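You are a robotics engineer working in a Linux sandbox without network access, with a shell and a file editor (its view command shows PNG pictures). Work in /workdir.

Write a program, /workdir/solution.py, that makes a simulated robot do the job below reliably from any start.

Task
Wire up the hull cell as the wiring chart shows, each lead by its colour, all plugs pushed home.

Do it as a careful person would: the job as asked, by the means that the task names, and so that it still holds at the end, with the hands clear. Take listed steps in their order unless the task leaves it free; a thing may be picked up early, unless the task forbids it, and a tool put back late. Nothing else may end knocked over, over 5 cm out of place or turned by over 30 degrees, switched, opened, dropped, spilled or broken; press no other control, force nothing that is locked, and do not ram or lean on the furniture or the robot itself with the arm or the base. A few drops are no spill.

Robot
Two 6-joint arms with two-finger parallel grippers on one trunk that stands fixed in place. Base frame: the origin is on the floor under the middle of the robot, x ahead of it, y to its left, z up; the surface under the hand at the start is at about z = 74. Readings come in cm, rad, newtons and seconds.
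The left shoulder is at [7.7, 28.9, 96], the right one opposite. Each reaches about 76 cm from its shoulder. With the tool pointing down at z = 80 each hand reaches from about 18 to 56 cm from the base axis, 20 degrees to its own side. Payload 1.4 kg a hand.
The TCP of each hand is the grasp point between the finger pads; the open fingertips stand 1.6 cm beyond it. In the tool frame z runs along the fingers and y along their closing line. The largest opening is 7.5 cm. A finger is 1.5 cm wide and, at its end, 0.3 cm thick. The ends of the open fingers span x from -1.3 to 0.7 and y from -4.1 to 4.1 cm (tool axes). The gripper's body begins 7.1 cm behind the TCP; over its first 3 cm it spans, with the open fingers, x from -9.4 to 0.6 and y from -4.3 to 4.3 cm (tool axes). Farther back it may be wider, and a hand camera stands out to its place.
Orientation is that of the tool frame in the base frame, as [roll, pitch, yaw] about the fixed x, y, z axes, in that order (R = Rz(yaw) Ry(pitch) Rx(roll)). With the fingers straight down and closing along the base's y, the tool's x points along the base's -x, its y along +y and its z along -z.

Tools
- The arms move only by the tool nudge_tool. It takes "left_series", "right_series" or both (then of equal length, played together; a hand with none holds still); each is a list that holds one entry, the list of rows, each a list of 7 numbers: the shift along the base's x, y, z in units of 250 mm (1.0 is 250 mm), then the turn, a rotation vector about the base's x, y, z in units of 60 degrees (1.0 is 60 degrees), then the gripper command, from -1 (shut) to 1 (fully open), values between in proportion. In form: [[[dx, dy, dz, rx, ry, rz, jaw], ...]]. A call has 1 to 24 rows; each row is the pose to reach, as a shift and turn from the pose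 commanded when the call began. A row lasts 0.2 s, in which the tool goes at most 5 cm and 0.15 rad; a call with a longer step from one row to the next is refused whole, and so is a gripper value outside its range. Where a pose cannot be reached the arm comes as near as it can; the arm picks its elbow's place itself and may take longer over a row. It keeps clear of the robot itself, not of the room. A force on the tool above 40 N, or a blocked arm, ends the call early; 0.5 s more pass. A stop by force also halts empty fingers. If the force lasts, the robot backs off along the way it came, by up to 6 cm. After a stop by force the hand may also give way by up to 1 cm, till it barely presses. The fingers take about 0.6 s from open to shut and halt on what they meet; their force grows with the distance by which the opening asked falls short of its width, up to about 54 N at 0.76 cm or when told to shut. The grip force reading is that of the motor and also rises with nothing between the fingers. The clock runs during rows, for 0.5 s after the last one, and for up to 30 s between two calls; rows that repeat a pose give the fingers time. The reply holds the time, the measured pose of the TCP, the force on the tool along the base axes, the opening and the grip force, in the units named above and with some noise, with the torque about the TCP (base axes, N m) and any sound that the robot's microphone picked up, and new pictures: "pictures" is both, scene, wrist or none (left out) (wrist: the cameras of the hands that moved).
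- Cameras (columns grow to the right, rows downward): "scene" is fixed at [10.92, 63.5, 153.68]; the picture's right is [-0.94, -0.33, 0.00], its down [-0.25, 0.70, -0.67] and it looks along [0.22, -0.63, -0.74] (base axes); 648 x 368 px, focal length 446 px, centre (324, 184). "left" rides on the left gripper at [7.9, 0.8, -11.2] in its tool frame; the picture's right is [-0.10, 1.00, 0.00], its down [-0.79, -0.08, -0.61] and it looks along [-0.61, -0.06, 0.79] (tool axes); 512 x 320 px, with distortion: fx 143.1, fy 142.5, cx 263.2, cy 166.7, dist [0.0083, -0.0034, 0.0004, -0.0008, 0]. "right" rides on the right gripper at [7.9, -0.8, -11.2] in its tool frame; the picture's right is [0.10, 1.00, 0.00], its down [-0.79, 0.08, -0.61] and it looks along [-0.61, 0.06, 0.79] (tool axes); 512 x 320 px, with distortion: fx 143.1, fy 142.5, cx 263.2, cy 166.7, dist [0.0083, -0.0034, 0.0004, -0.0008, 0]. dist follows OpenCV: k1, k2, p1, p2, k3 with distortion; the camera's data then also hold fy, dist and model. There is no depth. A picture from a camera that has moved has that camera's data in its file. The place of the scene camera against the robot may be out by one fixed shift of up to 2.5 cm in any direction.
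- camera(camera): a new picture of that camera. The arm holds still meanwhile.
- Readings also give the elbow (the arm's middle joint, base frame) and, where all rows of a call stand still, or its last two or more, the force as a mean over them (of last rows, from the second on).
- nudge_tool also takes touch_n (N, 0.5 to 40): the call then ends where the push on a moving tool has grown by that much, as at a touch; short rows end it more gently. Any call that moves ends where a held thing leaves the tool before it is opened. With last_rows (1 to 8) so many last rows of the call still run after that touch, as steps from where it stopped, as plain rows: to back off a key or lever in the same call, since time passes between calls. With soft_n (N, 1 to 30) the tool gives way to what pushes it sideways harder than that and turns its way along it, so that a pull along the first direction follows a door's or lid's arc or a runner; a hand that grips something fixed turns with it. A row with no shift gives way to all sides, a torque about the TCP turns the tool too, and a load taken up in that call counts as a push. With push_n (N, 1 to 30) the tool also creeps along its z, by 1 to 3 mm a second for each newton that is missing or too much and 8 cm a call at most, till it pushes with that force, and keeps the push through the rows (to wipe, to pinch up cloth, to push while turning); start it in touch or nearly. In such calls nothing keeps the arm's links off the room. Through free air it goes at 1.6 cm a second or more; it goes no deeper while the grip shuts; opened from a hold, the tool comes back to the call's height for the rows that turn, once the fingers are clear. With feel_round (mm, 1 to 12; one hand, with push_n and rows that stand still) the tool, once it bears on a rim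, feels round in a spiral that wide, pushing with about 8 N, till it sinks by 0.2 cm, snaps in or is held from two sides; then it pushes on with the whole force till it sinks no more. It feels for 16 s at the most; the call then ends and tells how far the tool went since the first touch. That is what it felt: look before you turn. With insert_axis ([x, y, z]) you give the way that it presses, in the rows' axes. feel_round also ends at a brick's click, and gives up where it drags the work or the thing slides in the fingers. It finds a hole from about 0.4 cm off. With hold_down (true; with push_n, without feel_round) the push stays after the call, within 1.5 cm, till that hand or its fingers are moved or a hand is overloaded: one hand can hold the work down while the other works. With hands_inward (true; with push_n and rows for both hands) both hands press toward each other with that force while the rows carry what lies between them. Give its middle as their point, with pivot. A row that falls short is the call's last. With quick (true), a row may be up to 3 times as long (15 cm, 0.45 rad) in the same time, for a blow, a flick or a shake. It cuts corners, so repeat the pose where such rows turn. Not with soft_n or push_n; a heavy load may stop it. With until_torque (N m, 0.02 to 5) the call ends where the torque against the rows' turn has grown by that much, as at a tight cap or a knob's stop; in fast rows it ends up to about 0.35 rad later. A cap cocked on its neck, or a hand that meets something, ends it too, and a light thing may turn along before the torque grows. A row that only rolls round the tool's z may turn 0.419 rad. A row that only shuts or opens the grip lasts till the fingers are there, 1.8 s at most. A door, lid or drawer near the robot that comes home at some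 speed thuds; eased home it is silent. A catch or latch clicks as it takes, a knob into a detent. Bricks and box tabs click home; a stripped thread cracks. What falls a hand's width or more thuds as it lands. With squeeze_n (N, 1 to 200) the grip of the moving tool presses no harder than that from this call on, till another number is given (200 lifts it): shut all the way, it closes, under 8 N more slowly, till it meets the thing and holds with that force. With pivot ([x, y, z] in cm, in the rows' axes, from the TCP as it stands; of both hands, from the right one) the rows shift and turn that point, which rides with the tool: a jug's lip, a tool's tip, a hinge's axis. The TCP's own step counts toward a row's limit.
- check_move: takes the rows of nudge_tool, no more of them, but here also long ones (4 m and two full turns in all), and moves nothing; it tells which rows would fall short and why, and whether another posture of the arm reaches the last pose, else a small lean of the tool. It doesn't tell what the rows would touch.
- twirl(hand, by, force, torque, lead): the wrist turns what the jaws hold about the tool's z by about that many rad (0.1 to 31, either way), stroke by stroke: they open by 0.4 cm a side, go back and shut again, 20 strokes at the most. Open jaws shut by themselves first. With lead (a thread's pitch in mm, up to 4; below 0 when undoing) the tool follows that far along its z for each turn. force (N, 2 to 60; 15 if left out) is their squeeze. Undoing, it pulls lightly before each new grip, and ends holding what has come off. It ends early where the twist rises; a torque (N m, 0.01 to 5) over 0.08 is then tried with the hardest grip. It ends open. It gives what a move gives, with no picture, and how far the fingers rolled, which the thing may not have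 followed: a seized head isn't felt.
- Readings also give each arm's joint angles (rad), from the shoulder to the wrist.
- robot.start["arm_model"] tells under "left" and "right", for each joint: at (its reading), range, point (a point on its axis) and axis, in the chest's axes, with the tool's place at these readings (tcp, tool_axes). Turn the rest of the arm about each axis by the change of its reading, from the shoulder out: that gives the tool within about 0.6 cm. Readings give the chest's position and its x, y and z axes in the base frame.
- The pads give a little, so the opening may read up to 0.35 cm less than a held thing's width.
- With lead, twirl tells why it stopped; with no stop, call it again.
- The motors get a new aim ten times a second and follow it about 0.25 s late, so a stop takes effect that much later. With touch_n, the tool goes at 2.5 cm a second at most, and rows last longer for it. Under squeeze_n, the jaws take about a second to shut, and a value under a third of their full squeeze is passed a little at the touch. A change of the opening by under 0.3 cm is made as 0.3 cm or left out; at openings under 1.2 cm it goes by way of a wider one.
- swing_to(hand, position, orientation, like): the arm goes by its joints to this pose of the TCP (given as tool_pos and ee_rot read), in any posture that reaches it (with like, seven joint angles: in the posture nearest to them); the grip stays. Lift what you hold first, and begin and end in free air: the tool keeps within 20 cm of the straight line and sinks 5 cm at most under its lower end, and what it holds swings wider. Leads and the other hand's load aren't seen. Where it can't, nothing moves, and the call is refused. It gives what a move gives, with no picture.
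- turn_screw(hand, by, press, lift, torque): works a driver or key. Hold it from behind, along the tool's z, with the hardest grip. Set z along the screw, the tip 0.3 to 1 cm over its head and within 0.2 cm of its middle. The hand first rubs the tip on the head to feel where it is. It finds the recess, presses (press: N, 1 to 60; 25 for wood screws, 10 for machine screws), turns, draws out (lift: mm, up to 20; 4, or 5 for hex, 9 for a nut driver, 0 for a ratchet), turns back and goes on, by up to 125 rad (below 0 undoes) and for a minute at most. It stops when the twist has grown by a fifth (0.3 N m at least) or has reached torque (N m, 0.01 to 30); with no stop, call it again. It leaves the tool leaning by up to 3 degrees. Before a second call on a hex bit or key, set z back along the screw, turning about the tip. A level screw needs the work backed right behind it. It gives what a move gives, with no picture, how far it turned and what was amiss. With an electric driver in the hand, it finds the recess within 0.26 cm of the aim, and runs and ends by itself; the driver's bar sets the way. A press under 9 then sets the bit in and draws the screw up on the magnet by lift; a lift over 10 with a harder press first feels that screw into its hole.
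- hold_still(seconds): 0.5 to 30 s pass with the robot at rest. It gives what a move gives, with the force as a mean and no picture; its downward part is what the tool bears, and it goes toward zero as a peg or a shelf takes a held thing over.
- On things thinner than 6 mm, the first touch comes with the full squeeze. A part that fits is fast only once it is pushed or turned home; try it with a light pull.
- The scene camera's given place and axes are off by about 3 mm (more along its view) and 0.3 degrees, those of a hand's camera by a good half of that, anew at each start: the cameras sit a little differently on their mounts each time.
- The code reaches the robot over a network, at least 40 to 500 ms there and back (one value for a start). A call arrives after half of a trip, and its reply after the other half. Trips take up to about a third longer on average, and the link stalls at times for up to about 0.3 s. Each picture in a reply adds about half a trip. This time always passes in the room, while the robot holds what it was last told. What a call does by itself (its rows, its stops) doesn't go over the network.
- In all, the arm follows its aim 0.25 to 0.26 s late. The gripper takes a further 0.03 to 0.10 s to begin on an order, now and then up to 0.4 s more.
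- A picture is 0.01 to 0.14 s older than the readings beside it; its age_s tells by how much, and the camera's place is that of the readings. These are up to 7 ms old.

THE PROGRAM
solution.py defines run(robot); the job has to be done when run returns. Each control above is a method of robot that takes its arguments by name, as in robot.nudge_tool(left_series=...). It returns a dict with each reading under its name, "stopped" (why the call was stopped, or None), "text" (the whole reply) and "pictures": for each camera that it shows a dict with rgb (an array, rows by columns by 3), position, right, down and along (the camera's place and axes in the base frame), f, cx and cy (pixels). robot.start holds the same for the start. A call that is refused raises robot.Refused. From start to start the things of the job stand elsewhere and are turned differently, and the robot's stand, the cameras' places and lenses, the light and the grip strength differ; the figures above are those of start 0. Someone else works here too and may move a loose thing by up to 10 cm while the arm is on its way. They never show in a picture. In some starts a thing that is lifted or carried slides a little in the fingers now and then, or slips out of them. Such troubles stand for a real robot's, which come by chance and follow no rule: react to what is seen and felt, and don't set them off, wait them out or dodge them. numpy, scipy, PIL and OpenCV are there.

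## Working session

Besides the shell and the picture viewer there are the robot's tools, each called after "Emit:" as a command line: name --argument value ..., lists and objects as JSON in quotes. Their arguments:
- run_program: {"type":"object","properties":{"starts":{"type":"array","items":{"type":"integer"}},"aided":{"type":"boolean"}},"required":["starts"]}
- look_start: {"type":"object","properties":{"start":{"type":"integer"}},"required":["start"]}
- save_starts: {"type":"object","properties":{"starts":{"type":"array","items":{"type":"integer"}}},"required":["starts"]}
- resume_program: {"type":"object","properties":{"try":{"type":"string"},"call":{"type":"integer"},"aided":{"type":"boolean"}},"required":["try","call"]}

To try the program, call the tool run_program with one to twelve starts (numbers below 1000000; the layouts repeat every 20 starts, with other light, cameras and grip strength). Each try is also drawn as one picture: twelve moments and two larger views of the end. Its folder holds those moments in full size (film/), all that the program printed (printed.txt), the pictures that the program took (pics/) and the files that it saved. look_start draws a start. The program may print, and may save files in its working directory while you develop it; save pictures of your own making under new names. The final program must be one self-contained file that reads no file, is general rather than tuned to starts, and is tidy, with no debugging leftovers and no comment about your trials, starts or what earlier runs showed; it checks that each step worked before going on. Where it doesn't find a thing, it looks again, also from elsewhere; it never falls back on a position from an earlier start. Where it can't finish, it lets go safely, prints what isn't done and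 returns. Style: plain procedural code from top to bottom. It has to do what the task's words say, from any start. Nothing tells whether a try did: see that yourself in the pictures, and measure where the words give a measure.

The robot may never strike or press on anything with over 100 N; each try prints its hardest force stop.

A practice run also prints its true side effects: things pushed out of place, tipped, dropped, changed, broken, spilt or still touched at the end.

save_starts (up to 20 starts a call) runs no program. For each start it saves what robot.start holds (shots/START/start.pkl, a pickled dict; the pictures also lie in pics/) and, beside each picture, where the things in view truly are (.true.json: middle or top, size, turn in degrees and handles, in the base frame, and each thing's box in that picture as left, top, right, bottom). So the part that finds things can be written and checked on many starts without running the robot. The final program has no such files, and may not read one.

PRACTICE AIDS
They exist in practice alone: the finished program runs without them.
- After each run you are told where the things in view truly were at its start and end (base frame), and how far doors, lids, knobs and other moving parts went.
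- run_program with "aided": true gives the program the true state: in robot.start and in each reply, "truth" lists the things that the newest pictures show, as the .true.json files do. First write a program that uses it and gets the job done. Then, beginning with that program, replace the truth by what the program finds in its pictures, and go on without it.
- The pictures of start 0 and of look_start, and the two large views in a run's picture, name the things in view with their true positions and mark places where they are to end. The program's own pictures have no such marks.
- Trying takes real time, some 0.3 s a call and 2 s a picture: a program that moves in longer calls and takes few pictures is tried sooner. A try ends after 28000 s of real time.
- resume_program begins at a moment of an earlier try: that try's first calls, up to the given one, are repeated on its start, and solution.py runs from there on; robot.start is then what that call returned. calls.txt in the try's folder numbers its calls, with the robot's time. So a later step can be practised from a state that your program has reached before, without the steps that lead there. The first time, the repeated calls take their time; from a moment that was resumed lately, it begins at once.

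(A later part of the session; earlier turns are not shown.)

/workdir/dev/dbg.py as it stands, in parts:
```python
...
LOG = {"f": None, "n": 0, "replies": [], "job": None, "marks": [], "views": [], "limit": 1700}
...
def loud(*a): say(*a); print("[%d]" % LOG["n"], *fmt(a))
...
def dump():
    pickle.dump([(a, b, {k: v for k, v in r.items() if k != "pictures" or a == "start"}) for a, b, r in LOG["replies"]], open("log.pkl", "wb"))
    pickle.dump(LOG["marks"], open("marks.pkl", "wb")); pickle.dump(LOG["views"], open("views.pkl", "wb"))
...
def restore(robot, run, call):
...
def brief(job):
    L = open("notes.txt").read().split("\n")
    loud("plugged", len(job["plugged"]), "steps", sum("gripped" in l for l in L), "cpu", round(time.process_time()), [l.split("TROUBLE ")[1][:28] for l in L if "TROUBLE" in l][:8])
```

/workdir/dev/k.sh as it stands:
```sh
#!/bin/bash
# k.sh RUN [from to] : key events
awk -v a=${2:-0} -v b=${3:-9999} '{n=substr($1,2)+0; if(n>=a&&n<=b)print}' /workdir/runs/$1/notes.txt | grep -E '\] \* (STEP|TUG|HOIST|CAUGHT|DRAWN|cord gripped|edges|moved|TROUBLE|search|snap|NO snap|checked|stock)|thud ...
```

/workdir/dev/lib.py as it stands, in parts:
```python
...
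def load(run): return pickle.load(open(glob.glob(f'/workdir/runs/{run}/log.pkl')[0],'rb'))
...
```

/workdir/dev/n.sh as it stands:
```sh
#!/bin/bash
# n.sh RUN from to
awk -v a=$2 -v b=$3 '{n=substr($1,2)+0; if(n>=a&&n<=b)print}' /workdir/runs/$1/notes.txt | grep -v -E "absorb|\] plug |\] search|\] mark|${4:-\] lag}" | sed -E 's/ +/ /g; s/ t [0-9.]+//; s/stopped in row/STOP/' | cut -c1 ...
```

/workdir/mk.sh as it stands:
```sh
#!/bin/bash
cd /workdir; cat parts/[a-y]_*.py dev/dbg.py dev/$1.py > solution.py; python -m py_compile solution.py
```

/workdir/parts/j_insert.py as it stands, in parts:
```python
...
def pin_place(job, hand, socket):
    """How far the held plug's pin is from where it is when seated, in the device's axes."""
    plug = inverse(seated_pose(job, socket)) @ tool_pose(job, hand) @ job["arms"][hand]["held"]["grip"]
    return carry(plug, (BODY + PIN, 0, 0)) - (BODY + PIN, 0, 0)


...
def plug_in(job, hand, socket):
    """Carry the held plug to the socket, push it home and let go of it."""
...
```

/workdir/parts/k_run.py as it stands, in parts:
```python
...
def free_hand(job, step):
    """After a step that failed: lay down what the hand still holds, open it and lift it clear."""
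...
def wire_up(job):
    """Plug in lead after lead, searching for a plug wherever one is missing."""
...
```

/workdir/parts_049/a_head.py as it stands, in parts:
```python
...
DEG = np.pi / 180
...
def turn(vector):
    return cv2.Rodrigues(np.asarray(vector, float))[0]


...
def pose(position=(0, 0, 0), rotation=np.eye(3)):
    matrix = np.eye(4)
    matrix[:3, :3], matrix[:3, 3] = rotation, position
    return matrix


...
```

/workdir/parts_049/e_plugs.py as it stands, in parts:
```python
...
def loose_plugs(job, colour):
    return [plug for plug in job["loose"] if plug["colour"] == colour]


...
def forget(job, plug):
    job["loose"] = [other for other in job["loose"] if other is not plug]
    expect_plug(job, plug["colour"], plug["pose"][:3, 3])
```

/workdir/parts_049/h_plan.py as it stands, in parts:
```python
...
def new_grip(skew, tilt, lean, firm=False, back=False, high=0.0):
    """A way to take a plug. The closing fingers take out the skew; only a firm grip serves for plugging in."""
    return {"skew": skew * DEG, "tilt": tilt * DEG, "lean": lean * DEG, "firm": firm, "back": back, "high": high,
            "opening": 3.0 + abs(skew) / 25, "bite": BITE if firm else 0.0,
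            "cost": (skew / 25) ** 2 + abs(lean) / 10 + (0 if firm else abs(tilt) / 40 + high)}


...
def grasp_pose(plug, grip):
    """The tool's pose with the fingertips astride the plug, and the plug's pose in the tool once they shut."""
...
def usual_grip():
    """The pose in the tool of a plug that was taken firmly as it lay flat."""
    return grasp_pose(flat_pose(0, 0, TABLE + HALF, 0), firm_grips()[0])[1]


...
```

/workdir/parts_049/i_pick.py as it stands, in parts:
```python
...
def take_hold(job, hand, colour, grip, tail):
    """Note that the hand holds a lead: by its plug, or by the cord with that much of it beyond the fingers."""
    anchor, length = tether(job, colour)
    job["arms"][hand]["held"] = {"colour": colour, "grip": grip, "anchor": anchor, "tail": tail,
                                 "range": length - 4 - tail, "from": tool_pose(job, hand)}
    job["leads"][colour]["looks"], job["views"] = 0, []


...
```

```bash
cd /workdir && cat > dev/r9.py <<'EOF'
final_run = run
def run(robot):
    n = [m[0] for m in pickle.load(open("/workdir/runs/050_start112/marks.pkl", "rb")) if m[1] == "step"][0]
    job = restore(robot, "050_start112", n); LOG["job"] = job; LOG["limit"] = 620
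    hand, socket = "left", "HEATER"
    plug = min(loose_plugs(job, "blue"), key=lambda p: p["pose"][1, 3])
    step = {"hand": hand, "plug": plug, "grip": new_grip(12, 46, 15, True), "socket": socket}
    arm = job["arms"][hand]; arm["opening"] = 0
    for a in job["arms"].values(): a["aim"] = a["joints"]; a["slack"] = np.zeros(6)
    forget(job, plug)
    take_hold(job, hand, "blue", usual_grip() @ pose((0, 0, 0), turn((0, -2 * DEG, 0))), 0)
    arm["held"]["from"] = grasp_pose(plug["pose"], step["grip"])[0]
    g = globals(); lu, fh = line_up, find_hole
    def first(*a):
        g["line_up"], g["find_hole"] = lu, fh
        loud("pin", pin_place(job, hand, socket))
        return pin_place(job, hand, socket)[0] - 0.55, True
    g["line_up"], g["find_hole"] = (lambda *a: None), first
    try:
        try: plug_in(job, hand, socket)
        except Trouble as t:
            loud("TROUBLE", t); job["misses"].append(step); free_hand(job, step)
        wire_up(job)
    except TimeUp: loud("time is up")
    except Exception: loud(traceback.format_exc()[-600:])
    finally: dump(); brief(job)
EOF
./mk.sh r9
```

```text
(no output)
```

Emit:
resume_program --try "049_start112" --call 80 --aided true

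```text
start 112: the program ran to its end; ended at 651 s after 197 calls; force stops 0; side effects: none; picture: runs/059_start112/film.png
truly, at the start (base frame, cm): red lead middle [22.9, 1.3, 74.3]; red plug middle [23.8, 29.0, 74.7], turned 62.0 degrees; red plug middle [21.8, -26.3, 74.7], turned 96.0 degrees; yellow lead middle [30.9, -4.6, 74.3]; yellow plug middle [29.3, 15.0, 74.7], turned 128.0 degrees; yellow plug middle [32.8, -24.3, 74.7], turned 105.0 degrees; black lead middle [42.0, 1.5, 74.4]; black plug middle [47.3, 24.6, 74.7], turned -38.0 degrees; black plug middle [38.1, -21.9, 74.7], turned 75.0 degrees; blue lead middle [45.7, 8.1, 74.3]; blue plug middle [46.6, 30.8, 74.7], turned 35.0 degrees; blue plug middle [45.5, -14.7, 74.7], turned 42.0 degrees; ammeter middle [56.5, -25.6, 80.4], turned -122.0 degrees; rectifier middle [59.0, 16.6, 79.1], turned -86.0 degrees; hull cell middle [56.5, -4.3, 81.1], turned -88.0 degrees; green specimen middle [38.5, 41.0, 75.2], turned 58.0 degrees
truly, at the end (base frame, cm): red lead middle [22.9, 1.3, 74.3]; red plug middle [23.8, 29.0, 74.7], turned 62.0 degrees; red plug middle [21.8, -26.3, 74.7], turned 96.0 degrees; yellow lead middle [30.7, 7.7, 74.3]; yellow plug middle [30.5, 27.4, 74.7], turned 102.0 degrees; yellow plug middle [31.3, -12.0, 74.7], turned 126.0 degrees; black lead middle [37.6, 9.3, 76.0]; black plug middle [49.3, 21.4, 78.2], turned -89.0 degrees; black plug middle [49.0, 0.9, 78.2], turned 113.0 degrees; blue lead middle [37.9, 6.7, 76.0]; blue plug middle [49.7, 15.9, 78.2], turned -57.0 degrees; blue plug middle [49.2, -4.6, 78.2], turned 136.0 degrees; green specimen middle [38.5, 41.0, 75.2], turned 58.0 degrees; green specimen middle [45.5, 41.0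, 75.2], turned -53.0 degrees; black specimen middle [38.5, 47.0, 75.2], turned -90.0 degrees; red specimen middle [45.5, 47.0, 75.2], turned 95.0 degrees
[50] pin [-1.05  0.64  0.47]
[67] TROUBLE the hand didn't get there
[247] time is up
[247] plugged 4 steps 6 cpu 21 ["the hand didn't get there", "this hand can't take the plu"]
```

```bash
cd /workdir && cp sol_049.py solution.py; dev/n.sh 059_start112 50 90; dev/k.sh 059_start112
```

```text
[50] * pin [-1.05 0.64 0.47]
[51] l 8 [46.09, -4.07, 78.91] F [-24.0, 0.2, 8.0] gap 1.27 56.00 
[51] * push (0, 0) 17 SUNK 0.75 
[51] * NO snap True
[52] l 8 [45.81, -4.36, 78.91] F [-6.5, -3.3, 1.6] gap 1.27 56.50 
[52] * slid 0.69
[53] l 9 [45.62, -4.52, 78.87] F [-2.4, -3.0, 0.5] gap 1.27 56.40 
[53] * pull (0, 0) (-6, 0, 1.5) 0.48
[54] l 9 [45.54, -4.57, 79.03] F [-4.2, 1.0, -1.7] gap 1.27 56.60 
[54] * pull (2.5, 0) (-6, 0, 1.5) 0.26
[55] l 9 [45.44, -4.57, 78.54] F [-1.3, -2.4, -0.8] gap 1.27 56.20 
[55] * pull (-2.5, 0) (-6, 0, 1.5) 0.34
[56] l 9 [45.41, -4.75, 78.83] F [-2.8, -1.6, -0.4] gap 1.27 56.00 
[56] * pull (0, 2.2) (-6, 0, 1.5) 0.14
[57] l 9 [45.4, -4.42, 78.83] F [0.7, -5.8, -1.0] gap 1.27 56.10 
[57] * pull (0, -2.2) (-6, 0, 1.5) 0.08
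[58] l 9 [45.37, -4.61, 79.44] F [-2.2, -0.1, -1.7] gap 1.27 55.90 
[58] * pull (5, 0) (-6, 0, 1.5) -0.04
[59] l 9 [45.35, -4.63, 78.49] F [-0.2, -4.0, -2.4] gap 1.27 56.40 
[59] * pull (-5, 0) (-6, 0, 1.5) 0.28
[60] l 10 [45.41, -4.78, 79.28] F [-4.8, 1.1, -1.9] gap 1.27 56.30 
[60] * pull (2.5, 2.2) (-6, 0, 1.5) 0.04
[61] l 9 [45.4, -4.48, 79.28] F [0.1, -3.5, -1.1] gap 1.27 56.00 
[61] * pull (2.5, -2.2) (-6, 0, 1.5) 0.03
[62] l 9 [45.36, -4.43, 78.81] F [-2.5, -1.1, -0.3] gap 1.27 55.90 
[62] * pull (-2.5, -2.2) (-6, 0, 1.5) 0.27
[63] l 9 [45.36, -4.78, 78.84] F [-5.4, 2.4, -1.4] gap 1.27 56.20 
[63] * pull (-2.5, 2.2) (-6, 0, 1.5) 0.27
[64] l 9 [45.39, -4.99, 79.16] F [-2.5, -0.1, -0.6] gap 1.27 56.20 
[64] * pull (0, 4.4) (-6, 0, 1.5) 0.09
[65] l 9 [45.4, -4.23, 79.14] F [0.0, -2.9, -1.7] gap 1.27 55.90 
[65] * pull (0, -4.4) (-6, 0, 1.5) 0.08
[66] l 9 [43.72, -2.96, 77.17] F [-1.2, 1.1, 0.1] gap 1.27 56.40 
[66] * pull (0, 0) (-10, 0, -3) -1.40
[67] l 6 [44.13, -3.88, 83.83] F [3.1, -3.2, -1.9] gap 1.27 56.50 
[67] * TROUBLE the hand didn't get there
[68] l 5 [42.95, -2.57, 86.61] F [4.0, -3.5, -1.1] gap 1.27 56.30 
[69] l 13 [42.77, -2.42, 87.06] F [0.9, -1.4, -1.0] gap 1.27 56.30 
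[69] * AIM left [ 55.09 -3.76 10.66 98.55 -91.59 18.88]
[70] l 21 [38.1, -12.06, 80.39] F [-4.2, 2.0, 0.5] gap 1.27 56.40 
[71] l 3 [38.94, -12.34, 77.4] F [-5.2, 3.5, 1.4] gap 1.27 56.40 
[72] l 19 [39.66, -13.06, 76.79] F [-1.9, 2.4, 1.9] gap 1.27 56.50 
[73] l 3 [39.54, -12.89, 76.64] F [-3.6, 2.6, 2.2] gap 3.17 0.10 
[74] l 6 [36.95, -12.23, 84.28] F [2.3, -0.1, -1.9] gap 3.17 0.10 
[76] l 13 [36.65, -12.14, 84.64] F [0.2, -0.4, 0.4] gap 3.17 0.00 
[76] * AIM left [ 0.55 -2.46 2.94 -8.59 2.83 3.8 ]
[76] * STEP blue [46.31 30.57] 69 left HEAT skew/tilt/lean [-12, 46, 0] clutter 0.12 cost 1.27 share 0.81 r 27
[77] l 24 [37.15, 20.9, 83.7] F [-7.2, 2.4, 0.1] gap 3.46 0.10 
[78] l 14 [46.76, 30.84, 83.77] F [-5.6, 1.4, -0.9] gap 3.46 0.00 
[79] * STEP blue [46.35 30.86] 83 left HEAT skew/tilt/lean [-12, 46, 0] clutter 0.03 cost 0.50 share 0.94 r 21
[80] l 7 [45.71, 28.72, 80.48] F [-3.0, 1.9, 2.1] gap 3.46 0.10 
[81] l 3 [46.1, 28.79, 77.68] F [2.5, -1.3, 2.5] gap 3.46 0.00 
[82] lying [(42, 0), (36, 0), (36, 0), (40, 0), (40, 1), (39, 1), (41, 1), (38, 1)]
[82] close (np.float64(0.7714285714285715), array([-0.01, 0.06, 0.25]), array([46.27, 30.86, 74.91]))
[82] * lies 0.49 -1.26 74.91 46.00 0.00
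[83] l 15 [45.65, 28.83, 77.64] F [0.7, 0.5, -0.2] gap 3.46 0.00 
[83] settle left [ 0.18 0.04 -0.11] [ -2.39 -1.09 5.67 -15.51 -2.88 -6.87]
[84] l 19 [46.22, 28.69, 75.77] F [-1.8, 0.4, 1.0] gap 3.46 0.00 
[85] l 3 [46.29, 28.69, 75.78] F [-1.6, 0.6, 0.3] gap 1.33 12.80 
[85] * gently 1.33 12.80
[86] l 3 [46.29, 28.68, 75.78] F [-0.6, -0.3, 0.4] gap 1.27 59.80 
[86] * gripped [-0.38 0.2 -0.24] 1.27 59.80
[87] l 5 [43.48, 28.39, 82.85] F [4.9, -1.8, -2.8] gap 1.27 60.20 
[87] pitch 0.49
[88] l 13 [40.9, 14.62, 82.2] F [3.8, -1.2, -0.9] gap 1.27 60.40 
[89] l 3 [40.87, 15.08, 78.48] F [-0.6, -1.0, 2.5] gap 1.27 59.80 
[90] l 2 [40.85, 15.03, 78.48] F [0.0, -0.1, 2.9] gap 1.27 59.90 
[51] NO snap True
[67] TROUBLE the hand didn't get there
[76] STEP blue [46.31 30.57] 69 left HEAT [-12, 46, 0] clutter 0.12 cost 1.27 share 0.81 r 27
[79] STEP blue [46.35 30.86] 83 left HEAT [-12, 46, 0] clutter 0.03 cost 0.50 share 0.94 r 21
[102] snap True
[105] search ['blue'] True
[108] STEP blue [ 38.55 -15.71] -102 right shift [0, 0, 0] back high clutter 0.30 cost 7.05 share 0.88 r 24
[112] TROUBLE this hand can't take the plug well
[112] STEP blue [ 38.29 -15.63] -103 left HEATER [0, 46, 0] clutter 0.05 cost 1.93 share 0.85 r 21
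[117] STEP blue [ 38.3 -15.94] -103 left HEATER [0, 46, 0] clutter 0.07 cost 2.14 share 0.85 r 19
[145] snap True
[148] STEP yellow [28.85 14.85] 95 left shift [0, 0, 0] back cost 2.50 share 0.91 r 25
[150] STEP yellow [28.87 14.59] 95 left shift [0, 0, 0] back cost 2.50 share 0.95 r 21
[164] STEP black [44.71 22.86] 43 left MINUS [0, 46, 0] cost 0.00 share 0.98 r 28
[166] STEP black [44.69 22.95] 44 left MINUS [0, 46, 0] cost 0.00 share 0.97 r 21
[188] snap True
[191] search ['black'] True
[194] STEP black [ 37.21 -17.64] -77 left CATHODE [0, 46, 0] cost 0.00 share 0.94 r 25
[199] STEP black [ 37.18 -17.86] -77 left CATHODE [0, 46, 0] cost 0.00 share 0.97 r 19
[222] snap True
[225] STEP yellow [27.05 21.21] 95 right ANODE [-12, 46, 0] clutter 0.08 cost 0.99 share 0.93 r 23
[231] STEP yellow [26.85 21.85] 95 right shift [0, 40, 0] high clutter 0.30 cost 6.55 share 0.95 r 19
```

```bash
cd /workdir && dev/n.sh 050_start122 324 343 | cut -c1-150; python - <<'EOF'
import pickle,numpy as np
R=pickle.load(open('runs/050_start122/log.pkl','rb'))
m=R[0][2]['arm_model']['right'];print(np.round(m['range'],2).tolist())
for n in range(326,340):
    r=R[n][2]
    if 'right_joint angles' in r: print(n,R[n][0],r['right_joint angles'],r['right_elbow'],r['right_ee_rot'],[ (k,r[k]) for k in r if 'reach' in k])
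EOF
dev/k.sh 050_start219 | grep -B3 -A3 stopped; dev/k.sh 050_start118
```

```text
[324] r 3 [26.72, -31.55, 75.83] F [2.0, 0.6, 1.7] gap 3.20 0.10 
[325] r 6 [25.49, -31.31, 84.46] F [-0.8, -0.7, -2.8] gap 3.20 0.00 
[326] * STEP red [ 23.12 -37.5 ] -123 right IN skew/tilt/lean [25, 46, 0] clutter 0.00 cost 1.00 share 0.94 r 21
[327] r 24 [21.44, -35.12, 84.02] F [0.5, -0.3, -0.4] gap 4.02 0.20 
[328] r 24 [21.44, -35.12, 84.02] F [0.8, -0.6, -0.7] gap 4.02 0.00 
[328] * TROUBLE right hand out of reach, approached as far as the arm can
[329] r 13 [22.2, -35.08, 84.22] F [3.6, 0.3, -0.2] gap 4.02 0.10 
[330] r 13 [22.16, -35.11, 84.11] F [0.5, -0.6, 0.8] gap 4.02 0.00 
[330] * AIM right [ 3.26 5.78 -8.97 9.99 1.4 1. ]
[330] * STEP red [ 23.12 -37.5 ] -123 right IN skew/tilt/lean [12, 46, -15] clutter 0.07 cost 3.40 share 0.94 r 21
[331] r 20 [22.16, -35.14, 84.1] F [-0.8, 0.6, 0.6] gap 3.51 0.10 
[331] * TROUBLE right hand out of reach, approached as far as the arm can
[332] r 13 [22.11, -35.16, 84.06] F [-1.9, 0.1, 0.1] gap 3.51 0.10 
[333] r 13 [22.11, -35.16, 84.06] F [-2.0, -0.2, 1.2] gap 3.51 0.10 
[334] r 13 [22.43, -35.07, 84.15] F [-0.1, -0.6, 1.1] gap 3.51 0.10 
[335] r 13 [22.43, -35.07, 84.14] F [0.4, -0.3, 0.1] gap 3.51 0.20 
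[335] * STEP red [ 23.12 -37.5 ] -123 right IN skew/tilt/lean [25, 46, 0] clutter 0.00 cost 5.00 share 0.94 r 21
[336] r 18 [22.41, -35.09, 84.14] F [-1.2, -0.8, 1.1] gap 4.02 0.20 
[336] * TROUBLE right hand out of reach, approached as far as the arm can
[337] r 13 [22.41, -35.09, 84.13] F [-0.8, -0.3, 1.5] gap 4.02 0.10 
[338] r 13 [22.23, -35.12, 84.05] F [-0.1, -1.4, 0.7] gap 4.02 0.10 
[339] r 13 [22.13, -35.22, 84.01] F [1.9, -0.7, -1.4] gap 4.02 0.00 
[339] * AIM right [ 0.18 -10.19 4.37 -5.08 -7.14 -1.36]
[339] * STEP red [ 23.12 -37.5 ] -123 right shift skew/tilt/lean [0, 0, 0] back clutter 0.14 cost 5.22 share 0.94 r 21
[340] r 12 [25.21, -35.6, 83.12] F [-2.1, 0.1, -0.9] gap 3.00 0.10 
[341] * STEP red [ 23.29 -37.8 ] -119 right shift skew/tilt/lean [0, 0, 0] back clutter 0.00 cost 3.52 share 0.95 r 21
[342] r 3 [24.46, -38.03, 80.14] F [0.4, 2.1, 2.0] gap 3.00 0.10 
[343] r 3 [24.55, -37.88, 77.39] F [0.4, -0.2, 2.2] gap 3.00 0.10 
[[-2.58, 3.02], [-1.54, 2.06], [0.0, 0.0], [0.03, 3.05], [-1.54, 1.54], [0.03, 3.11], [-2.06, 2.06]]
327 nudge_tool [-0.15, -0.194, 0.0, 2.583, 0.658, 1.681, -0.22] [2.91, -29.49, 121.9] [-3.012, 0.068, -3.072] []
328 nudge_tool [-0.15, -0.194, 0.0, 2.583, 0.658, 1.681, -0.22] [2.91, -29.49, 121.9] [-3.012, 0.068, -3.072] [('right hand out of reach, approached as far as the arm can', "row 1 (row 1: the arm would meet the robot's body; short by 0.1 cm and 0.07 rad)")]
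329 nudge_tool [-0.159, -0.201, 0.0, 2.573, 0.644, 1.667, -0.201] [2.81, -29.5, 121.9] [-3.023, 0.103, -3.1] [('right hand out of reach, approached as far as the arm can', "row 3 (row 3: the arm would meet the robot's body; short by 0.7 cm and 0.07 rad)")]
330 nudge_tool [-0.161, -0.206, 0.0, 2.581, 0.634, 1.665, -0.201] [2.71, -29.51, 121.8] [-3.023, 0.11, -3.102] []
331 nudge_tool [-0.164, -0.206, 0.0, 2.581, 0.634, 1.665, -0.201] [2.71, -29.4, 121.8] [-3.023, 0.11, -3.103] [('right hand out of reach, approached as far as the arm can', "row 1 (row 1: the arm would meet the robot's body; short by 0.6 cm and 0.105 rad)")]
332 nudge_tool [-0.164, -0.202, 0.0, 2.581, 0.634, 1.667, -0.201] [2.79, -29.49, 121.91] [-3.022, 0.106, -3.105] [('right hand out of reach, approached as far as the arm can', "row 1 (row 1: the arm would meet the robot's body; short by 0.5 cm and 0.052 rad)")]
333 nudge_tool [-0.164, -0.202, 0.0, 2.581, 0.634, 1.667, -0.201] [2.79, -29.49, 121.91] [-3.022, 0.106, -3.105] [('right hand out of reach, approached as far as the arm can', "row 1 (row 1: the arm would meet the robot's body; short by 0.5 cm and 0.052 rad)")]
334 nudge_tool [-0.159, -0.202, 0.0, 2.578, 0.628, 1.663, -0.195] [2.67, -29.49, 121.91] [-3.023, 0.117, -3.105] [('right hand out of reach, approached as far as the arm can', "row 3 (row 3: the arm would meet the robot's body; short by 0.5 cm and 0.052 rad)")]
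335 nudge_tool [-0.159, -0.202, 0.0, 2.578, 0.628, 1.663, -0.195] [2.67, -29.49, 121.91] [-3.023, 0.117, -3.105] [('right hand out of reach, approached as far as the arm can', "row 1 (row 1: the arm would meet the robot's body; short by 0.5 cm and 0.052 rad)")]
336 nudge_tool [-0.155, -0.202, 0.0, 2.578, 0.628, 1.669, -0.195] [2.67, -29.49, 121.91] [-3.019, 0.115, -3.101] [('right hand out of reach, approached as far as the arm can', "row 1 (row 1: the arm would meet the robot's body; short by 0.7 cm and 0.122 rad)")]
337 nudge_tool [-0.155, -0.202, 0.0, 2.578, 0.628, 1.669, -0.195] [2.79, -29.5, 121.9] [-3.019, 0.115, -3.101] [('right hand out of reach, approached as far as the arm can', "row 1 (row 1: the arm would meet the robot's body; short by 0.5 cm and 0.052 rad)")]
338 nudge_tool [-0.159, -0.197, 0.0, 2.578, 0.632, 1.669, -0.195] [2.89, -29.48, 121.92] [-3.021, 0.108, -3.105] [('right hand out of reach, approached as far as the arm can', "row 1 (row 1: the arm would meet the robot's body; short by 0.4 cm and 0.052 rad)")]
339 nudge_tool [-0.161, -0.187, 0.0, 2.574, 0.637, 1.676, -0.195] [3.1, -29.52, 121.9] [-3.016, 0.096, -3.107] []
[361] search ['red'] True
[364] STEP red [ 26.34 -21.35] -77 right IN [12, 46, -15] cost 1.76 share 0.96 r 23
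[366] STEP red [ 26.11 -21.96] -79 right shift [0, 0, 0] cost 2.50 share 0.98 r 21
[373] TROUBLE stopped in row 1 (right hand): the force on the tool passed its limit at 46 N (the readings are from after
[376] search ['red'] True
[378] STEP red [ 26.09 -20.89] -79 left shift [0, 20, 0] cost 4.00 share 0.97 r 22
[384] STEP red [ 25.59 -21.21] -80 left shift [0, 20, 0] cost 3.00 share 0.98 r 20
[34] edges [np.float64(22.0), np.float64(-39.0)]
[45] stock ['black', 'blue', 'red', 'yellow'] 4 [('black', [51.0, 32.0]), ('black', [41.0, -12.0]), ('blue', [38.0, -29.
[45] STEP yellow [37.1 8.09] 75 left shift [0, 0, 0] clutter 0.01 cost 2.53 share 0.95 r 22
[47] STEP yellow [37.14 8.17] 75 left shift [0, 0, 0] clutter 0.08 cost 2.89 share 0.98 r 21
[61] STEP blue [46.4 17.43] 97 left shift [0, 0, 0] clutter 0.02 cost 2.61 share 0.93 r 33
[63] STEP blue [46.25 17.43] 96 left shift [0, 0, 0] cost 2.50 share 0.93 r 21
[77] STEP black [51.73 32.63] 80 left MINUS [-12, 46, 0] cost 0.23 share 0.95 r 30
[80] STEP black [51.61 32.85] 79 left MINUS [-12, 46, 0] cost 0.23 share 0.97 r 20
[104] snap True
[107] search ['black'] True
[110] search ['black'] True
[113] STEP black [ 40.48 -15.82] -98 left CATHODE [12, 46, 0] clutter 0.28 cost 2.76 share 0.73 r 25
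[117] STEP black [ 40.34 -15.94] -99 left CATHODE [25, 46, 0] clutter 0.63 cost 6.64 share 0.69 r 19
[124] TROUBLE the fingers didn't shut on the plug alone
[126] search ['black'] True
[132] TUG black [ 41.34 -17.49 74.73] 35 ('right', array([ 40., -12.]), np.float64(1.8830916673310913))
[138] cord gripped 0.29 [32.94 -5.71] [ 36.71 -10.27]
[145] STEP black [ 34.1 -12.04] -80 right shift [0, 0, 0] high clutter 0.30 cost 5.55 share 0.89 r 25
[147] STEP black [ 34.06 -11.86] -79 right shift [0, 0, 0] high clutter 0.90 cost 7.55 share 0.98 r 22
[161] STEP black [32.99 -6.86] -52 left CATHODE [0, 46, 0] clutter 0.03 cost 0.31 share 0.93 r 23
[166] STEP black [33.06 -6.85] -52 left CATHODE [0, 46, 0] clutter 0.02 cost 0.17 share 0.90 r 21
[188] snap True
[191] STEP blue [ 37.3 -13.75] -68 left HEATER [12, 46, 0] clutter 0.08 cost 0.96 share 0.89 r 26
[194] STEP blue [ 37.3 -14.77] -63 left HEATER [0, 46, 0] clutter 0.10 cost 0.94 share 0.90 r 20
[217] snap True
[220] search ['blue'] True
[224] search ['blue'] True
[226] search ['blue'] True
[228] search ['blue'] True
[230] search ['blue'] True
[232] search ['blue'] True
[236] TUG blue [36. 13.16 74.7 ] 6 ('left', array([41.75, 3.25]), np.float64(5.254833752533742))
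[245] cord gripped 0.00 [26.82 -5.76] [33.16 3.59]
[245] TROUBLE the fingers missed the cord
[247] search ['blue'] True
[250] search ['blue'] True
[257] TUG blue [37.3 33.95 74.7 ] 36 ('left', array([36.25, 24. ]), np.float64(3.3333333333333335))
[264] cord gripped 0.19 [26.97 14.7 ] [32.6 23.29]
[271] STEP blue [28.17 24.77] 72 left shift [0, 0, 0] high clutter 0.24 cost 6.25 share 0.94 r 28
[273] STEP blue [28.18 24.44] 72 left shift [0, 0, 0] high clutter 0.30 cost 5.55 share 0.99 r 21
[287] STEP blue [34.22 26.93] 47 left HEAT [-12, 46, 0] clutter 0.09 cost 1.06 share 0.88 r 23
[289] STEP blue [34.32 26.83] 46 left shift [0, 0, 0] high clutter 0.30 cost 6.55 share 0.93 r 20
[303] STEP blue [38.72 26.87] 43 left HEAT [12, 46, 0] clutter 0.04 cost 0.58 share 0.97 r 23
[305] STEP blue [38.79 26.84] 43 left HEAT [12, 46, 0] clutter 0.23 cost 2.34 share 0.94 r 20
[329] snap True
[332] STEP red [30.49 28.76] 74 left PLUS [0, 46, 0] cost 0.18 share 0.95 r 20
[334] STEP red [30.75 28.72] 73 left shift [0, 0, 0] high clutter 0.30 cost 5.46 share 0.95 r 21
[348] STEP red [ 34.95 -26.31] -64 right IN [0, 46, 0] cost 2.12 share 0.97 r 24
[351] STEP red [ 35.77 -28.64] -58 right IN [0, 46, 0] cost 0.00 share 0.93 r 22
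[363] moved ammeter 0.70 [ 0.03 -0. 0.01]
[380] snap True
[383] search ['red', 'yellow'] True
[388] TUG red [30.32 16.35 74.72] 10 ('left', array([30.25, 10. ]), np.float64(3.698648745021013))
[396] cord gripped 0.45 [36. 6.3] [32.41 11.24]
[406] TUG red [36.67 12.82 74.78] 18 ('left', array([35.5 , 5.75]), np.float64(2.48590105774575))
[413] cord gripped 0.38 [27. 0.3] [31.91 5.22]
[415] TROUBLE the hand didn't get there
[418] search ['red'] True
[420] STEP red [34.41 10.77] 74 left shift [0, 0, 0] high clutter 0.89 cost 10.39 share 0.94 r 25
[422] STEP red [34.39 10.48] 74 left shift [0, 0, 0] high clutter 0.90 cost 9.45 share 0.96 r 22
[428] TROUBLE the hand didn't get there
[429] STEP red [34.39 10.48] 74 right shift [0, 20, 0] high clutter 0.90 cost 10.96 share 0.96 r 22
[434] STEP red [34.24 10.62] 73 right shift [0, 20, 0] high clutter 0.90 cost 9.96 share 0.95 r 21
[449] STEP red [26.92 15.98] 120 right PLUS [-25, 46, 0] clutter 0.41 cost 5.59 share 0.96 r 22
[452] STEP red [27.27 15.66] 120 right PLUS [25, 46, 0] clutter 0.34 cost 5.01 share 0.96 r 20
[478] snap True
[481] STEP yellow [31.53 11.41] 94 left shift [0, 0, 0] back high clutter 0.30 cost 6.55 share 0.93 r 19
[485] TROUBLE this hand can't take the plug well
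[485] STEP yellow [33. 12.8] 106 right ANODE [0, 46, 0] cost 2.40 share 0.94 r 21
[490] STEP yellow [32.78 13.05] 106 right ANODE [25, 46, 0] clutter 0.19 cost 2.70 share 0.97 r 21
[515] snap True
[518] search ['yellow'] True
[520] search ['yellow'] True
[522] STEP yellow [ 23.82 -32.15] -117 right shift [20, 0, 0] cost 5.14 share 0.96 r 26
[524] STEP yellow [ 24.03 -31.83] -118 right shift [0, 0, 0] back cost 3.51 share 0.97 r 21
[539] STEP yellow [ 29.81 -32.72] -91 right OUT [12, 46, 0] cost 0.23 share 0.97 r 23
[542] STEP yellow [ 29.9 -33.35] -91 right OUT [0, 46, 0] cost 0.00 share 0.95 r 21
[564] snap True
[577] checked set() []
```

```bash
cd /workdir; ls; cat final.py; ls parts; wc -l parts/* sol_049.py
```

```text
__pycache__
dev
final.py
mk.sh
parts
parts_035
parts_042
parts_043
parts_044
parts_048
parts_049
pics
runs
shots
sol_044.py
sol_049.py
solution.py
start0
tmp
import glob,re,ast
src=''.join(open(f).read() for f in sorted(glob.glob('/workdir/parts/[a-y]_*.py')))
src=''.join(l for l in src.splitlines(True) if not re.match(r'\s+(note|say|mark|seen|tell)\(',l))
src=re.sub(r'\n+(# -{20,})',r'\n\n\n\1',src)
src=re.sub(r'\n{4,}',r'\n\n\n',src).rstrip('\n')+'\n'
open('/workdir/solution.py','w').write(src)
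t=ast.parse(src)
# unused names
defs=[n.name for n in t.body if isinstance(n,ast.FunctionDef)]+[x.id for n in t.body if isinstance(n,ast.Assign) for x in n.targets if isinstance(x,ast.Name)]
used={n.id for n in ast.walk(t) if isinstance(n,ast.Name) and isinstance(n.ctx,ast.Load)}
print('unused',[d for d in defs if d not in used])
for f in t.body:
    if isinstance(f,ast.FunctionDef):
        st={n.id for n in ast.walk(f) if isinstance(n,ast.Name) and isinstance(n.ctx,ast.Store)}|{a.arg for a in f.args.args}
        ld={n.id for n in ast.walk(f) if isinstance(n,ast.Name) and isinstance(n.ctx,ast.Load)}
        if st-ld-{'_'}:print(f.name,'unused locals',st-ld-{'_'})
import builtins
known=set(defs)|set(dir(builtins))|{'contextlib','functools','itertools','cv2','np','ndimage','block_diag','least_squares','Rotation','Trouble'}
stored={n.id for n in ast.walk(t) if isinstance(n,ast.Name) and isinstance(n.ctx,ast.Store)}|{n.arg for n in ast.walk(t) if isinstance(n,ast.arg)}|{n.name for n in ast.walk(t) if isinstance(n,(ast.FunctionDef,ast.ExceptHandler))}
print('undefined',used-known-stored)
L=src.split('\n');print(len(L),'lines; longest',max(map(len,L)),'over 120:',sum(len(l)>120 for l in L))
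a_head.py
b_shapes.py
c_vision.py
d_devices.py
e_plugs.py
f_motion.py
g_survey.py
h_plan.py
i_pick.py
i_tug.py
j_insert.py
k_run.py
   260 parts/a_head.py
    21 parts/b_shapes.py
   140 parts/c_vision.py
   201 parts/d_devices.py
   184 parts/e_plugs.py
   234 parts/f_motion.py
   113 parts/g_survey.py
   333 parts/h_plan.py
   174 parts/i_pick.py
   177 parts/i_tug.py
   181 parts/j_insert.py
   142 parts/k_run.py
  2119 sol_049.py
  4279 total
```

```bash
cd /workdir; python final.py; diff sol_049.py solution.py; python -m py_compile solution.py && cp solution.py sol_060.py && rm -rf parts_060 && cp -r parts parts_060; echo ok
```

```text
unused ['run']
undefined set()
2121 lines; longest 120 over 120: 0
1940c1940
<     Bearing down as well keeps a light device from sliding.
---
>     Bearing down as well keeps a light device from sliding. If the hand sinks, the plug is turning in the fingers.
1944c1944
<     place = pin_place(job, hand, socket)
---
>     entry = place = pin_place(job, hand, socket)
1952,1953c1952,1953
<             depth = press(job, hand, socket, (depth + 0.2, *place[1:]), (force, 0, -10), 6, twist)[0]
<             if not 0.55 < depth - face < 2.4 or has_snapped(job):
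---
>             depth, _, height = press(job, hand, socket, (depth + 0.2, *place[1:]), (force, 0, -10), 6, twist)
>             if not 0.55 < depth - face < 2.4 or height < entry[2] - 0.55 or has_snapped(job):
2046a2047
>                 track_device(job, view, device)
ok
```

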